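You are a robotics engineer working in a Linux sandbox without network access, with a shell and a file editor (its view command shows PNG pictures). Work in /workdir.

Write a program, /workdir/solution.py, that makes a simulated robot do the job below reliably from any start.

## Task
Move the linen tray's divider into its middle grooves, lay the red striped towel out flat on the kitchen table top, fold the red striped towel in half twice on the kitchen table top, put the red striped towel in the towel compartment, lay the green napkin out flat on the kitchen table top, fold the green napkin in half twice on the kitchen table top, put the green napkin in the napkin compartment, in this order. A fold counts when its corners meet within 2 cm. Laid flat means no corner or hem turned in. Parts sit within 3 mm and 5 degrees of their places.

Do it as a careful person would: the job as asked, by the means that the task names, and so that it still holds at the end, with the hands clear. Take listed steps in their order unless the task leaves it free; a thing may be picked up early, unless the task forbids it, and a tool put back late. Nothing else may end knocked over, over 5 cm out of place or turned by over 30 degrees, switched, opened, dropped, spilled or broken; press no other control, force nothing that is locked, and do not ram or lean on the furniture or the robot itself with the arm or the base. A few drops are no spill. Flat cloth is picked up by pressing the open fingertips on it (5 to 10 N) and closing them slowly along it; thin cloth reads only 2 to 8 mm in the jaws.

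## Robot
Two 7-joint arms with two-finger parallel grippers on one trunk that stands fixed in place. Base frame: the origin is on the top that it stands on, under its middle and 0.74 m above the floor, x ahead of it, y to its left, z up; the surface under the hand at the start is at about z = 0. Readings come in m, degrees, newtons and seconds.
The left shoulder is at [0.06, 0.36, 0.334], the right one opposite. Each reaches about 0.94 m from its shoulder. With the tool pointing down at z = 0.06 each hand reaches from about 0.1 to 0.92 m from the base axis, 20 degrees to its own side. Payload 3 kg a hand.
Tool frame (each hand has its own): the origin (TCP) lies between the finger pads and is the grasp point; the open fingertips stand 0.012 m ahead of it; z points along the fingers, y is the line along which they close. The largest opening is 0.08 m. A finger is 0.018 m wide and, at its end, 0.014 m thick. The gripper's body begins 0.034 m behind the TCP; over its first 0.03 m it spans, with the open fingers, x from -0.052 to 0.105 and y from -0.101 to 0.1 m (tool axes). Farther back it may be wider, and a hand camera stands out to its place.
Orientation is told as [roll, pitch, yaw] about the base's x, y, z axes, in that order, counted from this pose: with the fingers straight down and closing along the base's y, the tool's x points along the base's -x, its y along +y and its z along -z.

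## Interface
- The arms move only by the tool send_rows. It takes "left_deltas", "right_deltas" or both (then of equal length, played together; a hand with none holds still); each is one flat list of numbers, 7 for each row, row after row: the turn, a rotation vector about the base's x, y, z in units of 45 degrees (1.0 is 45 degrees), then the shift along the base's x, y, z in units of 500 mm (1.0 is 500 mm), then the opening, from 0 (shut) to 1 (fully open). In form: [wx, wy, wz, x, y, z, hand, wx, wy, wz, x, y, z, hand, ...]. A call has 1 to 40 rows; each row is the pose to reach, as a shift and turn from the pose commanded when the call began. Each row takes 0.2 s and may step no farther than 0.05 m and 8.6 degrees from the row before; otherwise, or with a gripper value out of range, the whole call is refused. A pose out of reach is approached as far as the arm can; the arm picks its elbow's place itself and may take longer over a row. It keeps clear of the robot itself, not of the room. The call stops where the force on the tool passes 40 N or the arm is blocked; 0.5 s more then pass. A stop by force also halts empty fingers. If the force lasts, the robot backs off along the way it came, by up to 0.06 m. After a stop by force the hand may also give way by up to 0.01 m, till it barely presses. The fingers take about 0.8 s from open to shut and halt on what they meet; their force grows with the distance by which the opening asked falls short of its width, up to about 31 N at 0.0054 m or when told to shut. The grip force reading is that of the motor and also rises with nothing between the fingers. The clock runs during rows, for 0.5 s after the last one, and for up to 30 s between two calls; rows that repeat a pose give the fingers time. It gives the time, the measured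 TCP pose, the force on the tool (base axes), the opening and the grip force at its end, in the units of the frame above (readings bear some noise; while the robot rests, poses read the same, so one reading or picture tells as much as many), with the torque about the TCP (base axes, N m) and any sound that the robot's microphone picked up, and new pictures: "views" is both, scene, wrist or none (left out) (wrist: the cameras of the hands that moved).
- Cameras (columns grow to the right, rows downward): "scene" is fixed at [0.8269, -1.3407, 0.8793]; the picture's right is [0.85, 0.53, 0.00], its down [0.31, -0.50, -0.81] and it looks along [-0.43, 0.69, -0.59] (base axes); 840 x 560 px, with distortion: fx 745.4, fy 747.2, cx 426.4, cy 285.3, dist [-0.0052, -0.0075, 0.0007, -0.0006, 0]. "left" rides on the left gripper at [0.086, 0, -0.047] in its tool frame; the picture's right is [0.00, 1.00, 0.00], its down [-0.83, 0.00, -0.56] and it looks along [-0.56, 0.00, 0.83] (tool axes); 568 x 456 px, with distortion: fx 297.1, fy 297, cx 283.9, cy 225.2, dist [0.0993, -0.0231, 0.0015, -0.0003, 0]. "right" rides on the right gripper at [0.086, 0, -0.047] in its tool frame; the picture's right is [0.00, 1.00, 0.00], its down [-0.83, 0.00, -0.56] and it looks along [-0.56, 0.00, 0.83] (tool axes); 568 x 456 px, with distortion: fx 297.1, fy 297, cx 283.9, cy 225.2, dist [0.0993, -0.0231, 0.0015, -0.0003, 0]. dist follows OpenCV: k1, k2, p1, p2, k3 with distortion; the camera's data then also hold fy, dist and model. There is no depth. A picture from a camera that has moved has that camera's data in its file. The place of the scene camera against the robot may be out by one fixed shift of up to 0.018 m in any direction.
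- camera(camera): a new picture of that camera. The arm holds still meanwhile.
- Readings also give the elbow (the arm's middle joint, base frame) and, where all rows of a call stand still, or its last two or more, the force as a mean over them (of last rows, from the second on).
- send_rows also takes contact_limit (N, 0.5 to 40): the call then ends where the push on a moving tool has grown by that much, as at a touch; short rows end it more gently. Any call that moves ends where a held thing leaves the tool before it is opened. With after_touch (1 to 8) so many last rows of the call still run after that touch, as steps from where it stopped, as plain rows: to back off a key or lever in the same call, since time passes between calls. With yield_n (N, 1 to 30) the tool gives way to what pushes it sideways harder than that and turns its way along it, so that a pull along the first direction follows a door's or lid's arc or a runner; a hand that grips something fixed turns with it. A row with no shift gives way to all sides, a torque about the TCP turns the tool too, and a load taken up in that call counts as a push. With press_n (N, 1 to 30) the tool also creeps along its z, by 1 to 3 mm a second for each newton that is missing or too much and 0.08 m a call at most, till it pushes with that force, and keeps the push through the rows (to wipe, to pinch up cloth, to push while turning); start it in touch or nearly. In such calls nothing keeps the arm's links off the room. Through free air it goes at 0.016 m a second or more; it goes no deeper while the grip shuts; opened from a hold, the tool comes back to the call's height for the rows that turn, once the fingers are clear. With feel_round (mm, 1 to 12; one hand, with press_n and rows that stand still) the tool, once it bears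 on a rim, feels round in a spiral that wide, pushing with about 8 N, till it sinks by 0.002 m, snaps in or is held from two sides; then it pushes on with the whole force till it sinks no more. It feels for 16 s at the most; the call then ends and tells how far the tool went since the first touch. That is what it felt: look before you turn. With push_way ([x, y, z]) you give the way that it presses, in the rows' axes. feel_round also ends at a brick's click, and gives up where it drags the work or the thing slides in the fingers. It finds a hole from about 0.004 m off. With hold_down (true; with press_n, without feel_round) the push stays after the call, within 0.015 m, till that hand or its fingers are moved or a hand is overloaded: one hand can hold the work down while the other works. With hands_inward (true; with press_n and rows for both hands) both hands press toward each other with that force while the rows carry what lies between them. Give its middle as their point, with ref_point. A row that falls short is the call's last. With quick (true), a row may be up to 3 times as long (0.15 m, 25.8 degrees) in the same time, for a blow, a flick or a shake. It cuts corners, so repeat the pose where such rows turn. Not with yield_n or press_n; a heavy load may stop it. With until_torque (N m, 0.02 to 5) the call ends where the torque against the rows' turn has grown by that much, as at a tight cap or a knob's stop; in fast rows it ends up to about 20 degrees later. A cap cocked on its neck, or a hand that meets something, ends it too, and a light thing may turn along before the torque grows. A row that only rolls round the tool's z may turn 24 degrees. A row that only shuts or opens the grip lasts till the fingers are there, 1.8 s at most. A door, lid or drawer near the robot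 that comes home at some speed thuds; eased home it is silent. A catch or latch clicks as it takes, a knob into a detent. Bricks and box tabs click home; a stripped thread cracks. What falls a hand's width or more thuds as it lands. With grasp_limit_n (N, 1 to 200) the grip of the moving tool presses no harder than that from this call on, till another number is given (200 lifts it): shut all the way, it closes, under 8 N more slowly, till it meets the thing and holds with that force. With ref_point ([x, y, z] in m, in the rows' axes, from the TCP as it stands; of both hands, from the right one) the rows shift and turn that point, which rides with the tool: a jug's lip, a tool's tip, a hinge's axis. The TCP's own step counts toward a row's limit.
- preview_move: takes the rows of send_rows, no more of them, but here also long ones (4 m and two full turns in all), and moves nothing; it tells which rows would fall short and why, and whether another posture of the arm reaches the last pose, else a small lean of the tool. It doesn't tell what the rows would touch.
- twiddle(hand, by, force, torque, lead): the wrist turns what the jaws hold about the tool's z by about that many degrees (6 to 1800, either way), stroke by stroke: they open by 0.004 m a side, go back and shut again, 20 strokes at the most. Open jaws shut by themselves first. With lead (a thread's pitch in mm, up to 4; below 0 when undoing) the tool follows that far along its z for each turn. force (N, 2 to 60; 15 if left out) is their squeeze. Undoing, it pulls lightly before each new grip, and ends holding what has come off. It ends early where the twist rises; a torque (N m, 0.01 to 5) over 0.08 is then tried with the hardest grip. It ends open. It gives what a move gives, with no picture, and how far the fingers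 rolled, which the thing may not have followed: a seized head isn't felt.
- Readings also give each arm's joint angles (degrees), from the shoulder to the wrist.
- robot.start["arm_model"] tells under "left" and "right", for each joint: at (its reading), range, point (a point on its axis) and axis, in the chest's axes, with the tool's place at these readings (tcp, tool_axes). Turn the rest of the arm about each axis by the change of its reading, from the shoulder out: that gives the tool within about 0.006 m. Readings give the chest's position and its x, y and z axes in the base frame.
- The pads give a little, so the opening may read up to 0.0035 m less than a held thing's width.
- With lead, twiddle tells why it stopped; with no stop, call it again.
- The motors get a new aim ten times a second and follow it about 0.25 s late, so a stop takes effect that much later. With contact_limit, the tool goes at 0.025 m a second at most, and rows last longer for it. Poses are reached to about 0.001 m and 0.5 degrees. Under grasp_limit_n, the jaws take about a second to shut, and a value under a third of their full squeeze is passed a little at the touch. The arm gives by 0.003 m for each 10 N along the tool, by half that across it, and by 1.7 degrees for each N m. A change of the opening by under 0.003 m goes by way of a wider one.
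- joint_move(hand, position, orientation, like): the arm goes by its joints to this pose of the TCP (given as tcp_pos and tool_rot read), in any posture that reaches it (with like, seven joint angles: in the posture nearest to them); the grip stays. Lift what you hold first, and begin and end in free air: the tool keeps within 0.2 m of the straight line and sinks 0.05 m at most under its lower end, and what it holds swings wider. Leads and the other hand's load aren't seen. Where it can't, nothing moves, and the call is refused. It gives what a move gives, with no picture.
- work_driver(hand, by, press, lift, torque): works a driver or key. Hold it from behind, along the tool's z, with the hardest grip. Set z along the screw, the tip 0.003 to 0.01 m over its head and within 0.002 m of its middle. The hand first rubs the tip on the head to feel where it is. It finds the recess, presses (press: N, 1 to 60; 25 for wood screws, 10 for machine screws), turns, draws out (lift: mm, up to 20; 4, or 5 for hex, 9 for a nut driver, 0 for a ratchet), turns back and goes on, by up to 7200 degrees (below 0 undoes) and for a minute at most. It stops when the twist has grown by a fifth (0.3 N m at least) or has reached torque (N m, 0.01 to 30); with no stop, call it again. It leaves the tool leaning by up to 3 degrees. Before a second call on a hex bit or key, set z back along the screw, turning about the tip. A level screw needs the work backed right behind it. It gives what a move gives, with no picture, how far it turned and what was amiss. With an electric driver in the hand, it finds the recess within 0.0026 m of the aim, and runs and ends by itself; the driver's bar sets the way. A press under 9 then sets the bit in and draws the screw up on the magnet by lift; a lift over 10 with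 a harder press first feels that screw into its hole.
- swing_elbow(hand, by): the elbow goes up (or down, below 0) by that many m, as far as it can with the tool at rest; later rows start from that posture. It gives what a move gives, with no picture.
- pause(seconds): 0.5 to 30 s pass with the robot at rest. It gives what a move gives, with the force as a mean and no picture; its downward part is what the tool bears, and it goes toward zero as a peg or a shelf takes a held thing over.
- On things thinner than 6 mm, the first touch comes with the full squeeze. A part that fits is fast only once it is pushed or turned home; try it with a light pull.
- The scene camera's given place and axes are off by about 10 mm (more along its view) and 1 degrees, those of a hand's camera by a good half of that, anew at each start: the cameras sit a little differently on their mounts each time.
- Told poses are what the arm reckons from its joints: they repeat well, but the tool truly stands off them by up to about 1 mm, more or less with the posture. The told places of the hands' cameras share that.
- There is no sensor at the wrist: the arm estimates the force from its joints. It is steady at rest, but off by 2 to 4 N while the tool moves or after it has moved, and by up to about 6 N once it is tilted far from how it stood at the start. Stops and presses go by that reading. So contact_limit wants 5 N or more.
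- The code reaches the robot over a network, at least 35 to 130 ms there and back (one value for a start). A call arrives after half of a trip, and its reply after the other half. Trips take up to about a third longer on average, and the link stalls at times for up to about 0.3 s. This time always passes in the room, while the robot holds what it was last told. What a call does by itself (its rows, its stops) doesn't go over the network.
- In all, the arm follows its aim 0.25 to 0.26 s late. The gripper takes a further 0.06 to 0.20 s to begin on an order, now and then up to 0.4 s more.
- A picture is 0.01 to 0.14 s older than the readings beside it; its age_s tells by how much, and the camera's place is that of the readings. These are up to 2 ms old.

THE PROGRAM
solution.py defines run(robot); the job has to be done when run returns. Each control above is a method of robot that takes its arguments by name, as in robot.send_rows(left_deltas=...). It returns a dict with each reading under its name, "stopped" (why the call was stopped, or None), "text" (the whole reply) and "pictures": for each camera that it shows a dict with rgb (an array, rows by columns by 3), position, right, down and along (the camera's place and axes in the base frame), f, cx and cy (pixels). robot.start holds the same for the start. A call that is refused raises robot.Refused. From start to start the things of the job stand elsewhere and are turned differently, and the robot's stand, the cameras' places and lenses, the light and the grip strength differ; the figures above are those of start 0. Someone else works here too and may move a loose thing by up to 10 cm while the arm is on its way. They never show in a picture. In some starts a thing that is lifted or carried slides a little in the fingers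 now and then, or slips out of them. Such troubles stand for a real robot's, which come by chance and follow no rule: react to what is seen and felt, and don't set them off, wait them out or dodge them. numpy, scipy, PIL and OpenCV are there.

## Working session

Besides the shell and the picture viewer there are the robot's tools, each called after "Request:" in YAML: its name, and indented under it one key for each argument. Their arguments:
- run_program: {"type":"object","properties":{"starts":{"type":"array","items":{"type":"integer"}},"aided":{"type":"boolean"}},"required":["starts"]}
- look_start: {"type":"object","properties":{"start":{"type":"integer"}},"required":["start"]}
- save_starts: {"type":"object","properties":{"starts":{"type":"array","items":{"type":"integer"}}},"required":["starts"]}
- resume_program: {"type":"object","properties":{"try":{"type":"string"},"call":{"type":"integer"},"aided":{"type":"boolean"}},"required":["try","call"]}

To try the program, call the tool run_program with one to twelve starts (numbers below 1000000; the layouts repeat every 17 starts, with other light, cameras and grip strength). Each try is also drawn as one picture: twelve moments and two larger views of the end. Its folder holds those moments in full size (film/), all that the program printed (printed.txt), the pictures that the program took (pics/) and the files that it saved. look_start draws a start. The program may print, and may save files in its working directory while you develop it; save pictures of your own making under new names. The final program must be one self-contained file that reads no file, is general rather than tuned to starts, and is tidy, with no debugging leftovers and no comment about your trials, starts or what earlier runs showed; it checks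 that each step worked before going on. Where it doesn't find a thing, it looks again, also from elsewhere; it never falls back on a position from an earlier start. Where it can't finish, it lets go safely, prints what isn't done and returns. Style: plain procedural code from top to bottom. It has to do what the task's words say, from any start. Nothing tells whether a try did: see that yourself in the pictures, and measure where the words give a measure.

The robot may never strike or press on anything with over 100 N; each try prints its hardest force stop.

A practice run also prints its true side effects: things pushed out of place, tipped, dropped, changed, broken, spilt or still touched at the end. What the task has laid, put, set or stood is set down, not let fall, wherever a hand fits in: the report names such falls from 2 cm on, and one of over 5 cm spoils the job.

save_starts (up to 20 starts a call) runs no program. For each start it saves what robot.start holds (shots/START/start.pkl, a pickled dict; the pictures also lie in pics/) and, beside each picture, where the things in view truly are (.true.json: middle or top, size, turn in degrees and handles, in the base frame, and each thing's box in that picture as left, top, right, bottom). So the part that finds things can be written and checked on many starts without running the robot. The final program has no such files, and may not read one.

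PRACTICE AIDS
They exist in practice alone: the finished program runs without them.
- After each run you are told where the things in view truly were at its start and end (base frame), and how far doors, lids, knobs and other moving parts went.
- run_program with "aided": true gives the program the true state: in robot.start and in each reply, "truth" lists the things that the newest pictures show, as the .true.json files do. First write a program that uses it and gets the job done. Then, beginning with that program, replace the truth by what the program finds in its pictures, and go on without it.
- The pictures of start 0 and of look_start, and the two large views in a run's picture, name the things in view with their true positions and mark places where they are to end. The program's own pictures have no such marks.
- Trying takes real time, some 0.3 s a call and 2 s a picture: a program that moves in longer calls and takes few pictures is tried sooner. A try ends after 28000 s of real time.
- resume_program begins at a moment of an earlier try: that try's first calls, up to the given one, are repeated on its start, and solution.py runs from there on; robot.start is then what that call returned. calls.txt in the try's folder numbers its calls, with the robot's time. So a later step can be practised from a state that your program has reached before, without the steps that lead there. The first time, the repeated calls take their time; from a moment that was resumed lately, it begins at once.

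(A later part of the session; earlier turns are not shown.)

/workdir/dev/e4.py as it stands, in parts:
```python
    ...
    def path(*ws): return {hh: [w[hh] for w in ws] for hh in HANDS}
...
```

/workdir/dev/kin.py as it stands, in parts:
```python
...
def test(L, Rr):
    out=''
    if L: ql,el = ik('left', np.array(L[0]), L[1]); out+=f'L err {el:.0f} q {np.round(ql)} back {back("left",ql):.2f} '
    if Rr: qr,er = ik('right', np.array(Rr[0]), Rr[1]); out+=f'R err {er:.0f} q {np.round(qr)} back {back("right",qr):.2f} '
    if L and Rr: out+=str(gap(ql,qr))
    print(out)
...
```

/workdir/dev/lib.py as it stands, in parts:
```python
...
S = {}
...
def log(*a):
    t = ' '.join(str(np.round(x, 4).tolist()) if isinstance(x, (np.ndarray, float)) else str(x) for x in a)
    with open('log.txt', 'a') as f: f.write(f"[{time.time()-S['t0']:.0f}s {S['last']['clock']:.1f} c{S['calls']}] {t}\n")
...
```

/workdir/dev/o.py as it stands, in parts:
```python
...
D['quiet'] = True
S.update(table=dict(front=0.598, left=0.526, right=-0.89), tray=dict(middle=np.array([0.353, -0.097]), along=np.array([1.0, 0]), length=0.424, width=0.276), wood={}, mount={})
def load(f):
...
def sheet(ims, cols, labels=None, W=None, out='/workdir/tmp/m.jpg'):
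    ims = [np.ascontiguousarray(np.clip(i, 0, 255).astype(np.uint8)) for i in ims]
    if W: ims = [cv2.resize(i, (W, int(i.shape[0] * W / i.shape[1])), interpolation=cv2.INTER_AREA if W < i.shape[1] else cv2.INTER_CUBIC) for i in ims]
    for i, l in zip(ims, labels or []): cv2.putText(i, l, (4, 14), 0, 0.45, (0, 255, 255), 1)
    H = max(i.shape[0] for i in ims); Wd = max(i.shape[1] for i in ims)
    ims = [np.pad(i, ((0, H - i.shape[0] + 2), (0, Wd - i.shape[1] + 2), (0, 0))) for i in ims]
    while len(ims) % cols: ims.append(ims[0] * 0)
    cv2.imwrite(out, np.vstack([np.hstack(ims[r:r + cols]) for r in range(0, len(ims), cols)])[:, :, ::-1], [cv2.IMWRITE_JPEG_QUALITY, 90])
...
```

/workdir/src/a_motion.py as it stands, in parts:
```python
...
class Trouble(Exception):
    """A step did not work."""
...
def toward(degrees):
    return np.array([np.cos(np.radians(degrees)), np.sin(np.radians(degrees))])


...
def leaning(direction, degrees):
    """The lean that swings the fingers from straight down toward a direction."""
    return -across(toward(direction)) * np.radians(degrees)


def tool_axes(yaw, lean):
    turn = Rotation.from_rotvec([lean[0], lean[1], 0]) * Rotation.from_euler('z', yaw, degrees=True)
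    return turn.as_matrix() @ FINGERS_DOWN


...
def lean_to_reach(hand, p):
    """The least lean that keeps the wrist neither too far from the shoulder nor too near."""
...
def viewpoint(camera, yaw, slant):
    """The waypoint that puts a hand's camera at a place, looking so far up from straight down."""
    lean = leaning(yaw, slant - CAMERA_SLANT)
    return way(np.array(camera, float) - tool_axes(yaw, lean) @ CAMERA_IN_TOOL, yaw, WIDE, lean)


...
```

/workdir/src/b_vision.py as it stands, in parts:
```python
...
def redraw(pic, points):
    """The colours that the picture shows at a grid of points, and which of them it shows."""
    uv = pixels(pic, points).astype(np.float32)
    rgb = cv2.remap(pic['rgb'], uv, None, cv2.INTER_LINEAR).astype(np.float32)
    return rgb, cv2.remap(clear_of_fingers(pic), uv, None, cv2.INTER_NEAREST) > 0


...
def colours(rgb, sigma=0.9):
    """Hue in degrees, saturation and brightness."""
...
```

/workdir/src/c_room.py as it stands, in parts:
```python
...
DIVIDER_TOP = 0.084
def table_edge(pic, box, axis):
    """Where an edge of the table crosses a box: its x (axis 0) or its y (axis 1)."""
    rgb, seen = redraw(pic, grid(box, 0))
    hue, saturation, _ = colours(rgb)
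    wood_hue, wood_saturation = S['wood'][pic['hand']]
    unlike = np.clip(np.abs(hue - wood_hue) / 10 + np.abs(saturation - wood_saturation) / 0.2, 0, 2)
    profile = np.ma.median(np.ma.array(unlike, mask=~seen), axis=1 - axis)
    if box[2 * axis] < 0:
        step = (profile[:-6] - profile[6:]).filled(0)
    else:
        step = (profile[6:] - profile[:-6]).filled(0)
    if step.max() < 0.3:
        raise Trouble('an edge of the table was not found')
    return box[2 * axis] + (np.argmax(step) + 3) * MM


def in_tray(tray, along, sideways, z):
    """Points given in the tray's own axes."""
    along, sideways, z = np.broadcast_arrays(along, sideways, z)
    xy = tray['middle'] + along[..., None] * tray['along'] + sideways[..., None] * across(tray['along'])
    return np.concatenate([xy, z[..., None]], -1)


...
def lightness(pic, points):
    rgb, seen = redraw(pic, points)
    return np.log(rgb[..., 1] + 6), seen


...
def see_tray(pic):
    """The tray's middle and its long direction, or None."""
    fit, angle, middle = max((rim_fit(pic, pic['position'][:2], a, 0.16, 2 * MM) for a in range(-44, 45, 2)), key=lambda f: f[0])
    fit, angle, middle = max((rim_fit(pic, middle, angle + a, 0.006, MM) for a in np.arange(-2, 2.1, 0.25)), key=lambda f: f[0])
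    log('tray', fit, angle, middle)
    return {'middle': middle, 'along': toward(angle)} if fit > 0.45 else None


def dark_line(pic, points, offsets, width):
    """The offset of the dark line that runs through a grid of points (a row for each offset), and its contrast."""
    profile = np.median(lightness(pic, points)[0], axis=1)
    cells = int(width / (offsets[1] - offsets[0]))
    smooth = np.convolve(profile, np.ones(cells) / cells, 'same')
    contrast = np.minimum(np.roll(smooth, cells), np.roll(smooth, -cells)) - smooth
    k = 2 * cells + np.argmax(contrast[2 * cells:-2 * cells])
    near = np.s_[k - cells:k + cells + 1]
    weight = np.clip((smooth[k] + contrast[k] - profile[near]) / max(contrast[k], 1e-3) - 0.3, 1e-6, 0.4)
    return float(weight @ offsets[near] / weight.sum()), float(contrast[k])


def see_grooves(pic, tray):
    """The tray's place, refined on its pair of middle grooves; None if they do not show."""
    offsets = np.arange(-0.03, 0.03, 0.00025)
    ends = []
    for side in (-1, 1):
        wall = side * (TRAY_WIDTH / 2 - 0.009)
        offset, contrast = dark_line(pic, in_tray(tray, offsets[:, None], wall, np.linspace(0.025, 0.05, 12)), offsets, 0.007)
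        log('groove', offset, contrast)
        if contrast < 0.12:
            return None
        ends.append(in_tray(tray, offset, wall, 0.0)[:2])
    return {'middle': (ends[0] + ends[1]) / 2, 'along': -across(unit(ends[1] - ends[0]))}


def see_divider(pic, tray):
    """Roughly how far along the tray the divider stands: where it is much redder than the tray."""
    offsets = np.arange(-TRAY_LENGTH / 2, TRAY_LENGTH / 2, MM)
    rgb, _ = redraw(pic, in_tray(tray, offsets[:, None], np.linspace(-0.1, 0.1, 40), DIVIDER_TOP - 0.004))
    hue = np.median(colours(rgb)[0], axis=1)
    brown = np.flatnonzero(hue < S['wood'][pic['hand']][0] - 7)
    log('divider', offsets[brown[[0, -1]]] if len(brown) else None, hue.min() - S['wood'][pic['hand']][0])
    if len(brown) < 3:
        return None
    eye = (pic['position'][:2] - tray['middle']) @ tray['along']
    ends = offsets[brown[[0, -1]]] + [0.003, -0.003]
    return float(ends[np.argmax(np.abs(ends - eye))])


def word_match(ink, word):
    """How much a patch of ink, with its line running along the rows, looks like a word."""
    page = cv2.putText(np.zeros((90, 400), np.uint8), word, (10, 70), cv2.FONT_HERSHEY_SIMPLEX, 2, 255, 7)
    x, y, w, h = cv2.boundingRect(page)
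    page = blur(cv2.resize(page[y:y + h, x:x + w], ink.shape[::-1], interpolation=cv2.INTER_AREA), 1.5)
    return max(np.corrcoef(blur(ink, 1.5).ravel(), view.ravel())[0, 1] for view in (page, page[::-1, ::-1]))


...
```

View /workdir/tmp/m.jpg

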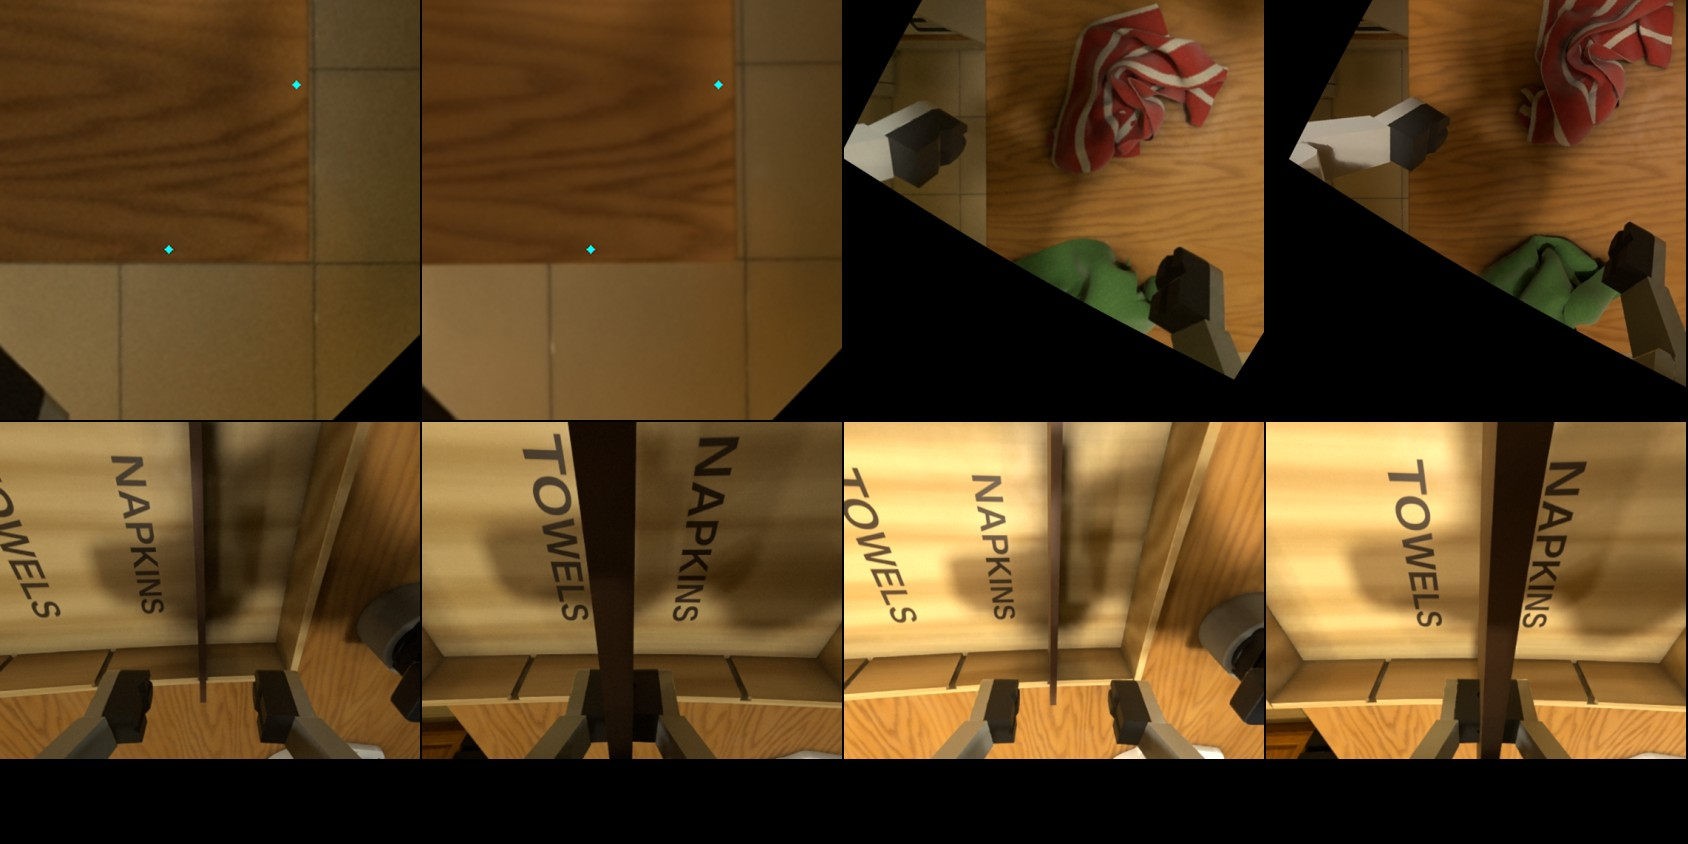

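```bash
cd /workdir; python3 - <<'E'
s=open('src/c_room.py').read()
s=s.replace('''    if box[2 * axis] < 0:
        step = (profile[:-6] - profile[6:]).filled(0)
    else:
        step = (profile[6:] - profile[:-6]).filled(0)
    if step.max() < 0.3:
        raise Trouble('an edge of the table was not found')
    return box[2 * axis] + (np.argmax(step) + 3) * MM
''','''    inner, outer = (profile[:-6], profile[6:]) if box[2 * axis] > 0 else (profile[6:], profile[:-6])
    step = (np.ma.minimum(outer, 1.2) - 2 * inner).filled(0)
    if step.max() < 0.1:
        raise Trouble('an edge of the table was not found')
    return box[2 * axis] + (np.argmax(step) + 3) * MM
''')
s=s.replace('''    brown = np.flatnonzero(hue < S['wood'][pic['hand']][0] - 7)
    log('divider', offsets[brown[[0, -1]]] if len(brown) else None, hue.min() - S['wood'][pic['hand']][0])
    if len(brown) < 3:
        return None
''','''    brown = np.flatnonzero(hue < 0.6 * hue.min() + 0.4 * np.median(hue))
    log('divider', offsets[brown[[0, -1]]], np.median(hue) - hue.min())
    if np.median(hue) - hue.min() < 5:
        return None
''')
open('src/c_room.py','w').write(s)
s=open('dev/o.py').read()
s=s.replace("front=0.598, left=0.526, right=-0.89","front=0.608, left=0.536, right=-0.90")
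open('dev/o.py','w').write(s)
E
cat > tmp/t.py <<'E'
import sys; sys.path.insert(0,'dev')
from o import *
import o, time
o.log = lambda *a: print('   ', *[np.round(x,4) if isinstance(x,(float,np.ndarray,np.floating)) else x for x in a], end=';') if a[0]=='divider' else None
for s in range(12):
    d=load(f'runs/005_start{s}/s007_right_tray.pkl'); t0=time.time()
    t=see_tray(d['pic']); t2=see_grooves(d['pic'],t); dv=see_divider(d['pic'],t2)
    d=load(f'runs/005_start{s}/s008_right_div0.pkl')
    off=np.arange(dv-0.025,dv+0.025,0.00025)
    r=[dark_line(d['pic'], in_tray(t2, off[:,None], np.linspace(a,b,20), DIVIDER_TOP), off, 0.006) for a,b in ((-0.08,-0.02),(0.02,0.08))]
    print(s, round(dv,4), np.round([(x[0]+t2['middle'][0],x[1]) for x in r],4).tolist(), end=' ')
    d=load(f'runs/005_start{s}/s001_left_cal.pkl'); print(round(table_edge(d['pic'],(0.45,0.8,0.15,0.4),0),3), round(table_edge(d['pic'],(0.25,0.5,0.4,0.75),1),3), end=' ')
    d=load(glob.glob(f'runs/005_start{s}/s*_right_heap.pkl')[0]); print(round(table_edge(d['pic'],(0.1,0.55,-1.05,-0.7),1),3))
import pickle
for s in range(17): print(s, pickle.load(open(f'shots/{s}/start.pkl','rb'))['right_tcp_pos'], pickle.load(open(f'shots/{s}/start.pkl','rb'))['left_tcp_pos'], pickle.load(open(f'shots/{s}/start.pkl','rb'))['left_tool_rot'])
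E
python3 tmp/t.py
cat > tmp/k.py <<'E'
import sys; sys.path.insert(0,'dev')
import kin, o
from o import *
def W(h,w):
    p,yaw,lean,_=w
    p=np.array(p,float)
    return p, tool_axes(yaw, lean_to_reach(h,p) if lean is None else lean)
def T(name,l,r):
    print(name,end=': '); kin.test(W('left',l) if l else None, W('right',r) if r else None)
ax=np.array([0.46,0.22])
if __name__=='__main__':
  for z in (0.64,0.8):
    R=way(at(ax,z),60)
    T('rough',viewpoint(at(ax-0.42*toward(-80),0.45),-80,62),R)
    for d in (-65,-130): T(f'view{d}',viewpoint(at(ax-0.27*toward(d),0.36),d,66),R)
  for off in [(0,0),(0.07,0),(-0.07,0),(0,0.07),(0,-0.07)]:
    for d in (-60,-80):
        T(f'grasp {off} {d}', way(at(ax+off,0.27),d,None,leaning(d,85)), way(at(ax,0.7),60))
        T(f'  pre', way(at(ax+off-0.1*toward(d),0.22),d,None,leaning(d,85)), None)
  T('tray',viewpoint((0.353,-0.05,0.40),-90,5),viewpoint((0.3,-0.62,0.38),-45,0))
  T('div',way((0.243,-0.097,0.135),-90,None,(0,0)),viewpoint((0.3,-0.62,0.38),-45,0))
  T('diaglook',way((0.424,0.48,0.05),-118,None,leaning(-118,25)),viewpoint((0.30,0.17,0.42),0,25))
  T('diaglook',way((0.41,0.62,0.05),-109,None,leaning(-109,25)),viewpoint((0.30,0.17,0.42),0,25))
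E
python3 tmp/k.py
```

```text
    divider [-0.113 -0.092] 12.2193;0 -0.11 [[0.236, 0.445], [0.2425, 0.4059]] 0.608 0.536 -0.901
    divider [-0.112 -0.092] 10.2144;1 -0.109 [[0.2378, 0.4362], [0.2435, 0.5037]] 0.608 0.535 -0.901
    divider [-0.113 -0.096] 9.6126;2 -0.11 [[0.2375, 0.4658], [0.2441, 0.3811]] 0.61 0.538 rough: L err 0 q [ -26.  -24.  -12.  127.   20.   90. -118.] back -0.12 R err 0 q [55. 15. -0. 64.  0. 70. -5.] back -0.05 (np.float64(0.234), 'fore', 'hand')
view-65: L err 0 q [ -0. -48. -16. 159.  22.  62. -86.] back -0.24 R err 0 q [55. 15. -0. 64.  0. 70. -5.] back -0.05 (np.float64(0.155), 'wr', 'hand')
view-130: L err 0 q [  -6.    7.   -2.  105.   21.   94. -141.] back -0.01 R err 0 q [55. 15. -0. 64.  0. 70. -5.] back -0.05 (np.float64(0.084), 'fore', 'hand')
rough: L err 0 q [ -26.  -24.  -12.  127.   20.   90. -118.] back -0.12 R err 0 q [56. 10. -0. 63.  0. 45. -5.] back -0.05 (np.float64(0.266), 'fore', 'hand')
view-65: L err 0 q [ -0. -48. -16. 159.  22.  62. -86.] back -0.24 R err 0 q [56. 10. -0. 63.  0. 45. -5.] back -0.05 (np.float64(0.252), 'wr', 'hand')
view-130: L err 0 q [  -6.    7.   -2.  105.   21.   94. -141.] back -0.01 R err 0 q [56. 10. -0. 63.  0. 45. -5.] back -0.05 (np.float64(0.15), 'fore', 'hand')
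grasp (0, 0) -60: L err 0 q [  10.  -14.  -13.  164.  111.   70. -154.] back -0.07 R err 0 q [55. 13. -0. 63.  0. 63. -5.] back -0.05 (np.float64(0.187), 'fore', 'hand')
  pre: L err 0 q [  -5.   -7.  -20.  168.   92.   81. -161.] back -0.04 
grasp (0, 0) -80: L err 0 q [   8.   -4.  -16.  154.   88.   84. -150.] back -0.02 R err 0 q [55. 13. -0. 63.  0. 63. -5.] back -0.05 (np.float64(0.157), 'fore', 'hand')
  pre: L err 0 q [ -15.    7.  -11.  150.   75.   93. -158.] back -0.02 
grasp (0.07, 0) -60: L err 0 q [   8.   -3.  -10.  152.  112.   71. -152.] back -0.01 R err 0 q [55. 13. -0. 63.  0. 63. -5.] back -0.05 (np.float64(0.138), 'fore', 'hand')
  pre: L err 0 q [  -7.    2.  -12.  157.   98.   82. -159.] back -0.01 
grasp (0.07, 0) -80: L err 0 q [   1.    6.   -8.  141.   90.   85. -147.] back -0.01 R err 0 q [55. 13. -0. 63.  0. 63. -5.] back -0.05 (np.float64(0.124), 'fore', 'hand')
  pre: L err 0 q [ -19.   14.   -3.  138.   78.   91. -153.] back -0.02 
grasp (-0.07, 0) -60: L err 0 q [  56.  -52.  -63.  174.   99.   31. -163.] back -0.14 R err 0 q [55. 13. -0. 63.  0. 63. -5.] back -0.05 (np.float64(0.321), 'wr', 'hand')
  pre: L err 13 q [ -96.  -23.   66.  174.   89.  108. -165.] back -0.06 
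grasp (-0.07, 0) -80: L err 0 q [  15.  -16.  -26.  166.   84.   80. -150.] back -0.09 R err 0 q [55. 13. -0. 63.  0. 63. -5.] back -0.05 (np.float64(0.219), 'fore', 'hand')
  pre: L err 0 q [ -11.   -1.  -20.  160.   69.   92. -161.] back -0.02 
grasp (0, 0.07) -60: L err 0 q [   1.  -12.  -18.  162.   97.   76. -152.] back -0.07 R err 0 q [55. 13. -0. 63.  0. 63. -5.] back -0.05 (np.float64(0.208), 'fore', 'hand')
  pre: L err 0 q [ -19.   -2.  -19.  161.   81.   87. -160.] back -0.02 
grasp (0, 0.07) -80: L err 0 q [  -4.   -1.  -16.  150.   78.   91. -150.] back -0.01 R err 0 q [55. 13. -0. 63.  0. 63. -5.] back -0.05 (np.float64(0.172), 'el', 'hand')
  pre: L err 0 q [ -28.   11.   -7.  143.   66.   97. -157.] back -0.03 
grasp (0, -0.07) -60: L err 0 q [  18.  -12.   -6.  162.  125.   65. -157.] back -0.06 R err 0 q [55. 13. -0. 63.  0. 63. -5.] back -0.05 (np.float64(0.161), 'fore', 'hand')
  pre: L err 0 q [   7.  -10.  -17.  171.  108.   76. -163.] back -0.05 
grasp (0, -0.07) -80: L err 0 q [  18.   -4.  -14.  154.   99.   78. -150.] back -0.02 R err 0 q [55. 13. -0. 63.  0. 63. -5.] back -0.05 (np.float64(0.136), 'fore', 'hand')
  pre: L err 0 q [  -2.    4.  -12.  154.   85.   88. -158.] back -0.01 
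tray: L err 0 q [ 64.  17.  -1.  97. -13.  93. -25.] back -0.06 R err 0 q [-47.  -2.   0. 124.  -1.  91.  -1.] back -0.05 (np.float64(0.159), 'l7', 'el')
div: L err 0 q [ 68.  10.   0. 139.   0.  31. -22.] back -0.06 R err 0 q [-47.  -2.   0. 124.  -1.  91.  -1.] back -0.05 (np.float64(0.151), 'l7', 'sh')
diaglook: L err 0 q [ -28.   17.    5.  144.   22.   40. -160.] back -0.03 R err 0 q [56. 14.  1. 95.  8. 76. 55.] back -0.05 (np.float64(0.156), 'el', 'wr')
diaglook: L err 0 q [ -45.   23.    5.  133.   15.   46. -162.] back -0.05 R err 0 q [56. 14.  1. 95.  8. 76. 55.] back -0.05 (np.float64(0.177), 'sh', 'cam')Traceback (most recent call last):
  File "/workdir/tmp/t.py", line 13, in <module>
    d=load(glob.glob(f'runs/005_start{s}/s*_right_heap.pkl')[0]); print(round(table_edge(d['pic'],(0.1,0.55,-1.05,-0.7),1),3))
                                                                              ~~~~~~~~~~^^^^^^^^^^^^^^^^^^^^^^^^^^^^^^^^^^
  File "/workdir/src/c_room.py", line 19, in table_edge
    raise Trouble('an edge of the table was not found')
o.Trouble: an edge of the table was not found
```

```bash
cd /workdir; python3 - <<'E'
s=open('src/c_room.py').read()
s=s.replace('''def dark_line(pic, points, offsets, width):
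    """The offset of the dark line that runs through a grid of points (a row for each offset), and its contrast."""
    profile = np.median(lightness(pic, points)[0], axis=1)
''','''def trough(values, offsets, width):
    """The offset of the trough that runs through a grid of values (a row for each offset), and its depth."""
    profile = np.median(values, axis=1)
''')
s=s.replace('''        offset, contrast = dark_line(pic, in_tray(tray, offsets[:, None], wall, np.linspace(0.025, 0.05, 12)), offsets, 0.007)
''','''        light, _ = lightness(pic, in_tray(tray, offsets[:, None], wall, np.linspace(0.025, 0.05, 12)))
        offset, contrast = trough(light, offsets, 0.007)
''')
s=s.replace('''def word_match(''','''def see_divider_edge(pic, tray, rough):
    """From straight above: how far along the tray the divider's top edge is, or None."""
    offsets = np.arange(rough - 0.025, rough + 0.025, 0.00025)
    rgb, _ = redraw(pic, in_tray(tray, offsets[:, None], np.linspace(-0.04, 0.04, 40), DIVIDER_TOP))
    offset, contrast = trough(colours(rgb)[0], offsets, 0.006)
    log('divider edge', offset, contrast)
    return offset if contrast > 3 else None


def word_match(''')
open('src/c_room.py','w').write(s)
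E
cat > tmp/t.py <<'E'
import sys; sys.path.insert(0,'dev')
from o import *
import o, time
o.log = lambda *a: print('   ', *[np.round(x,4) if isinstance(x,(float,np.ndarray,np.floating)) else x for x in a], end=';') if a[0].startswith('divider') else None
ims=[]
for s in range(12):
    d=load(f'runs/005_start{s}/s007_right_tray.pkl'); t0=time.time()
    t=see_tray(d['pic']); t2=see_grooves(d['pic'],t); dv=see_divider(d['pic'],t2)
    d=load(f'runs/005_start{s}/s008_right_div0.pkl')
    r=see_divider_edge(d['pic'],t2,dv)
    print(s, round(dv,4), r and round(r+t2['middle'][0],4), end=' ')
    d=load(glob.glob(f'runs/005_start{s}/s*_right_heap.pkl')[0])
    try: print(round(table_edge(d['pic'],(0.1,0.55,-1.05,-0.7),1),3))
    except Trouble: print('none'); ims.append(d['pic']['rgb'])
sheet(ims[:3],3)
import pickle
for s in range(17): q=pickle.load(open(f'shots/{s}/start.pkl','rb')); print(s, q['right_tcp_pos'], q['left_tcp_pos'], q['left_tool_rot'], q['right_tool_rot'])
E
python3 tmp/t.py
cat > tmp/k2.py <<'E'
import sys; sys.path.insert(0,'tmp')
from k import *
ax=np.array([0.48,0.22]);R=way(at(ax,0.64),60)
T('rough',viewpoint(at(ax-0.42*toward(-90),0.45),-90,62),R)
for d in (-85,-95,-140,-150): T(f'view{d}',viewpoint(at(ax-0.27*toward(d),0.36),d,66),R)
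E
python3 tmp/k2.py
```

```text
    divider [-0.113 -0.092] 12.2193;    divider edge -0.1104 6.9191;0 -0.11 0.2426 -0.901
    divider [-0.112 -0.092] 10.2144;    divider edge -0.1099 6.081;1 -0.109 0.2435 -0.901
    divider [-0.113 -0.096] 9.6126;    divider edge -0.1118 5.8883;2 -0.11 0.2441 none
    divider [-0.113 -0.092] 12.5298;    divider edge -0.1103 6.9921;3 -0.11 0.2436 none
    divider [-0.113 -0.091] 12.7965;    divider edge -0.1094 7.286;4 -0.11 0.243 -0.9
    divider [-0.113 -0.096] 11.4356;    divider edge -0.1103 6.8185;5 -0.11 0.2416 -0.901
    divider [-0.113 -0.094] 11.9263;    divider edge -0.1112 6.4586;6 -0.11 0.2423 -0.9
    divider [-0.113 -0.106] 14.238;    divider edge -0.1096 8.2011;7 -0.11 0.2424 -0.9
    divider [-0.112 -0.094] 12.4148;    divider edge -0.1102 7.0641;8 -0.109 0.2436 -0.9
    divider [-0.113 -0.096] 10.325;    divider edge -0.1102 5.7782;9 -0.11 0.2419 -0.9
    divider [-0.113 -0.098] 11.0299;    divider edge -0.1099 6.99;10 -0.11 0.2427 -0.9
    divider [-0.113 -0.096] 12.9909;    divider edge -0.1093 7.6207;11 -0.11 0.2435 -0.901
0 [0.3734, -0.4537, 0.3248] [0.5155, -0.0109, 0.3415] [0.0, 0.0, 0.0] [0.0, 0.0, -0.1]
1 [0.3442, -0.5048, 0.306] [0.572, -0.0072, 0.2915] [0.0, 0.0, 0.0] [0.0, -0.1, 0.1]
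2 [0.3581, -0.503, 0.3199] [0.5427, -0.0132, 0.2827] [0.0, 0.0, 0.0] [-0.1, -0.1, 0.0]
3 [0.4321, -0.4913, 0.3388] [0.5366, -0.0677, 0.324] [0.0, 0.0, 0.0] [0.0, 0.0, 0.0]
4 [0.4224, -0.5527, 0.314] [0.5396, -0.0603, 0.357] [0.0, 0.0, 0.0] [0.0, 0.0, 0.0]
5 [0.4454, -0.5022, 0.3119] [0.5583, -0.0422, 0.3201] [0.0, 0.0, 0.0] [0.0, 0.2, 0.2]
6 [0.4293, -0.5001, 0.3562] [0.5515, -0.0962, 0.3257] [0.0, 0.0, 0.0] [0.1, 0.1, -0.1]
7 [0.3984, -0.4362, 0.2675] [0.5514, -0.0956, 0.3257] [0.0, 0.0, -0.1] [0.0, 0.0, 0.0]
8 [0.3761, -0.5566, 0.283] [0.648, -0.0648, 0.2499] [0.0, 0.0, 0.0] [0.0, 0.0, 0.0]
9 [0.4456, -0.4825, 0.3378] [0.5574, -0.0489, 0.2897] [0.0, 0.0, 0.0] [0.0, 0.2, 0.0]
10 [0.3932, -0.5447, 0.2905] [0.554, -0.0792, 0.3086] [0.0, 0.0, 0.0] [0.0, 0.0, 0.0]
11 [0.3126, -0.4827, 0.3486] [0.4849, -0.0058, 0.2699] [0.0, 0.0, 0.0] [0.0, 0.0, 0.0]
12 [0.3457, -0.4239, 0.3541] [0.5808, -0.0652, 0.3213] [0.1, -0.2, 0.0] [0.0, -0.1, -0.1]
13 [0.4309, -0.4983, 0.3414] [0.5937, -0.035, 0.3] [0.0, -0.1, 0.0] [0.0, 0.0, 0.0]
14 [0.3882, -0.4054, 0.2712] [0.5549, -0.0728, 0.2577] [-0.1, 0.0, 0.0] [0.0, -0.1, 0.0]
15 [0.3931, -0.5448, 0.261] [0.5548, -0.0734, 0.3292] [0.0, -0.1, -0.1] [0.0, 0.0, 0.0]
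16 [0.3596, -0.4979, 0.2641] [0.5956, -0.0465, 0.2654] [0.0, 0.0, 0.0] [0.0, 0.0, 0.0]
rough: L err 0 q [ -25.  -10.   -8.  113.   22.   93. -125.] back -0.05 R err 0 q [54. 16. -0. 63.  0. 67. -6.] back -0.05 (np.float64(0.213), 'el', 'hand')
view-85: L err 0 q [  -2.  -24.  -14.  140.   27.   71. -110.] back -0.13 R err 0 q [54. 16. -0. 63.  0. 67. -6.] back -0.05 (np.float64(0.143), 'wr', 'hand')
view-95: L err 0 q [  -4.  -15.  -12.  131.   28.   77. -119.] back -0.08 R err 0 q [54. 16. -0. 63.  0. 67. -6.] back -0.05 (np.float64(0.148), 'wr', 'hand')
view-140: L err 0 q [  -5.   16.    2.   91.   18.   99. -145.] back -0.01 R err 0 q [54. 16. -0. 63.  0. 67. -6.] back -0.05 (np.float64(0.071), 'fore', 'hand')
view-150: L err 0 q [  -3.   22.    3.   83.   15.  104. -150.] back -0.01 R err 0 q [54. 16. -0. 63.  0. 67. -6.] back -0.05 (np.float64(0.054), 'fore', 'hand')
```

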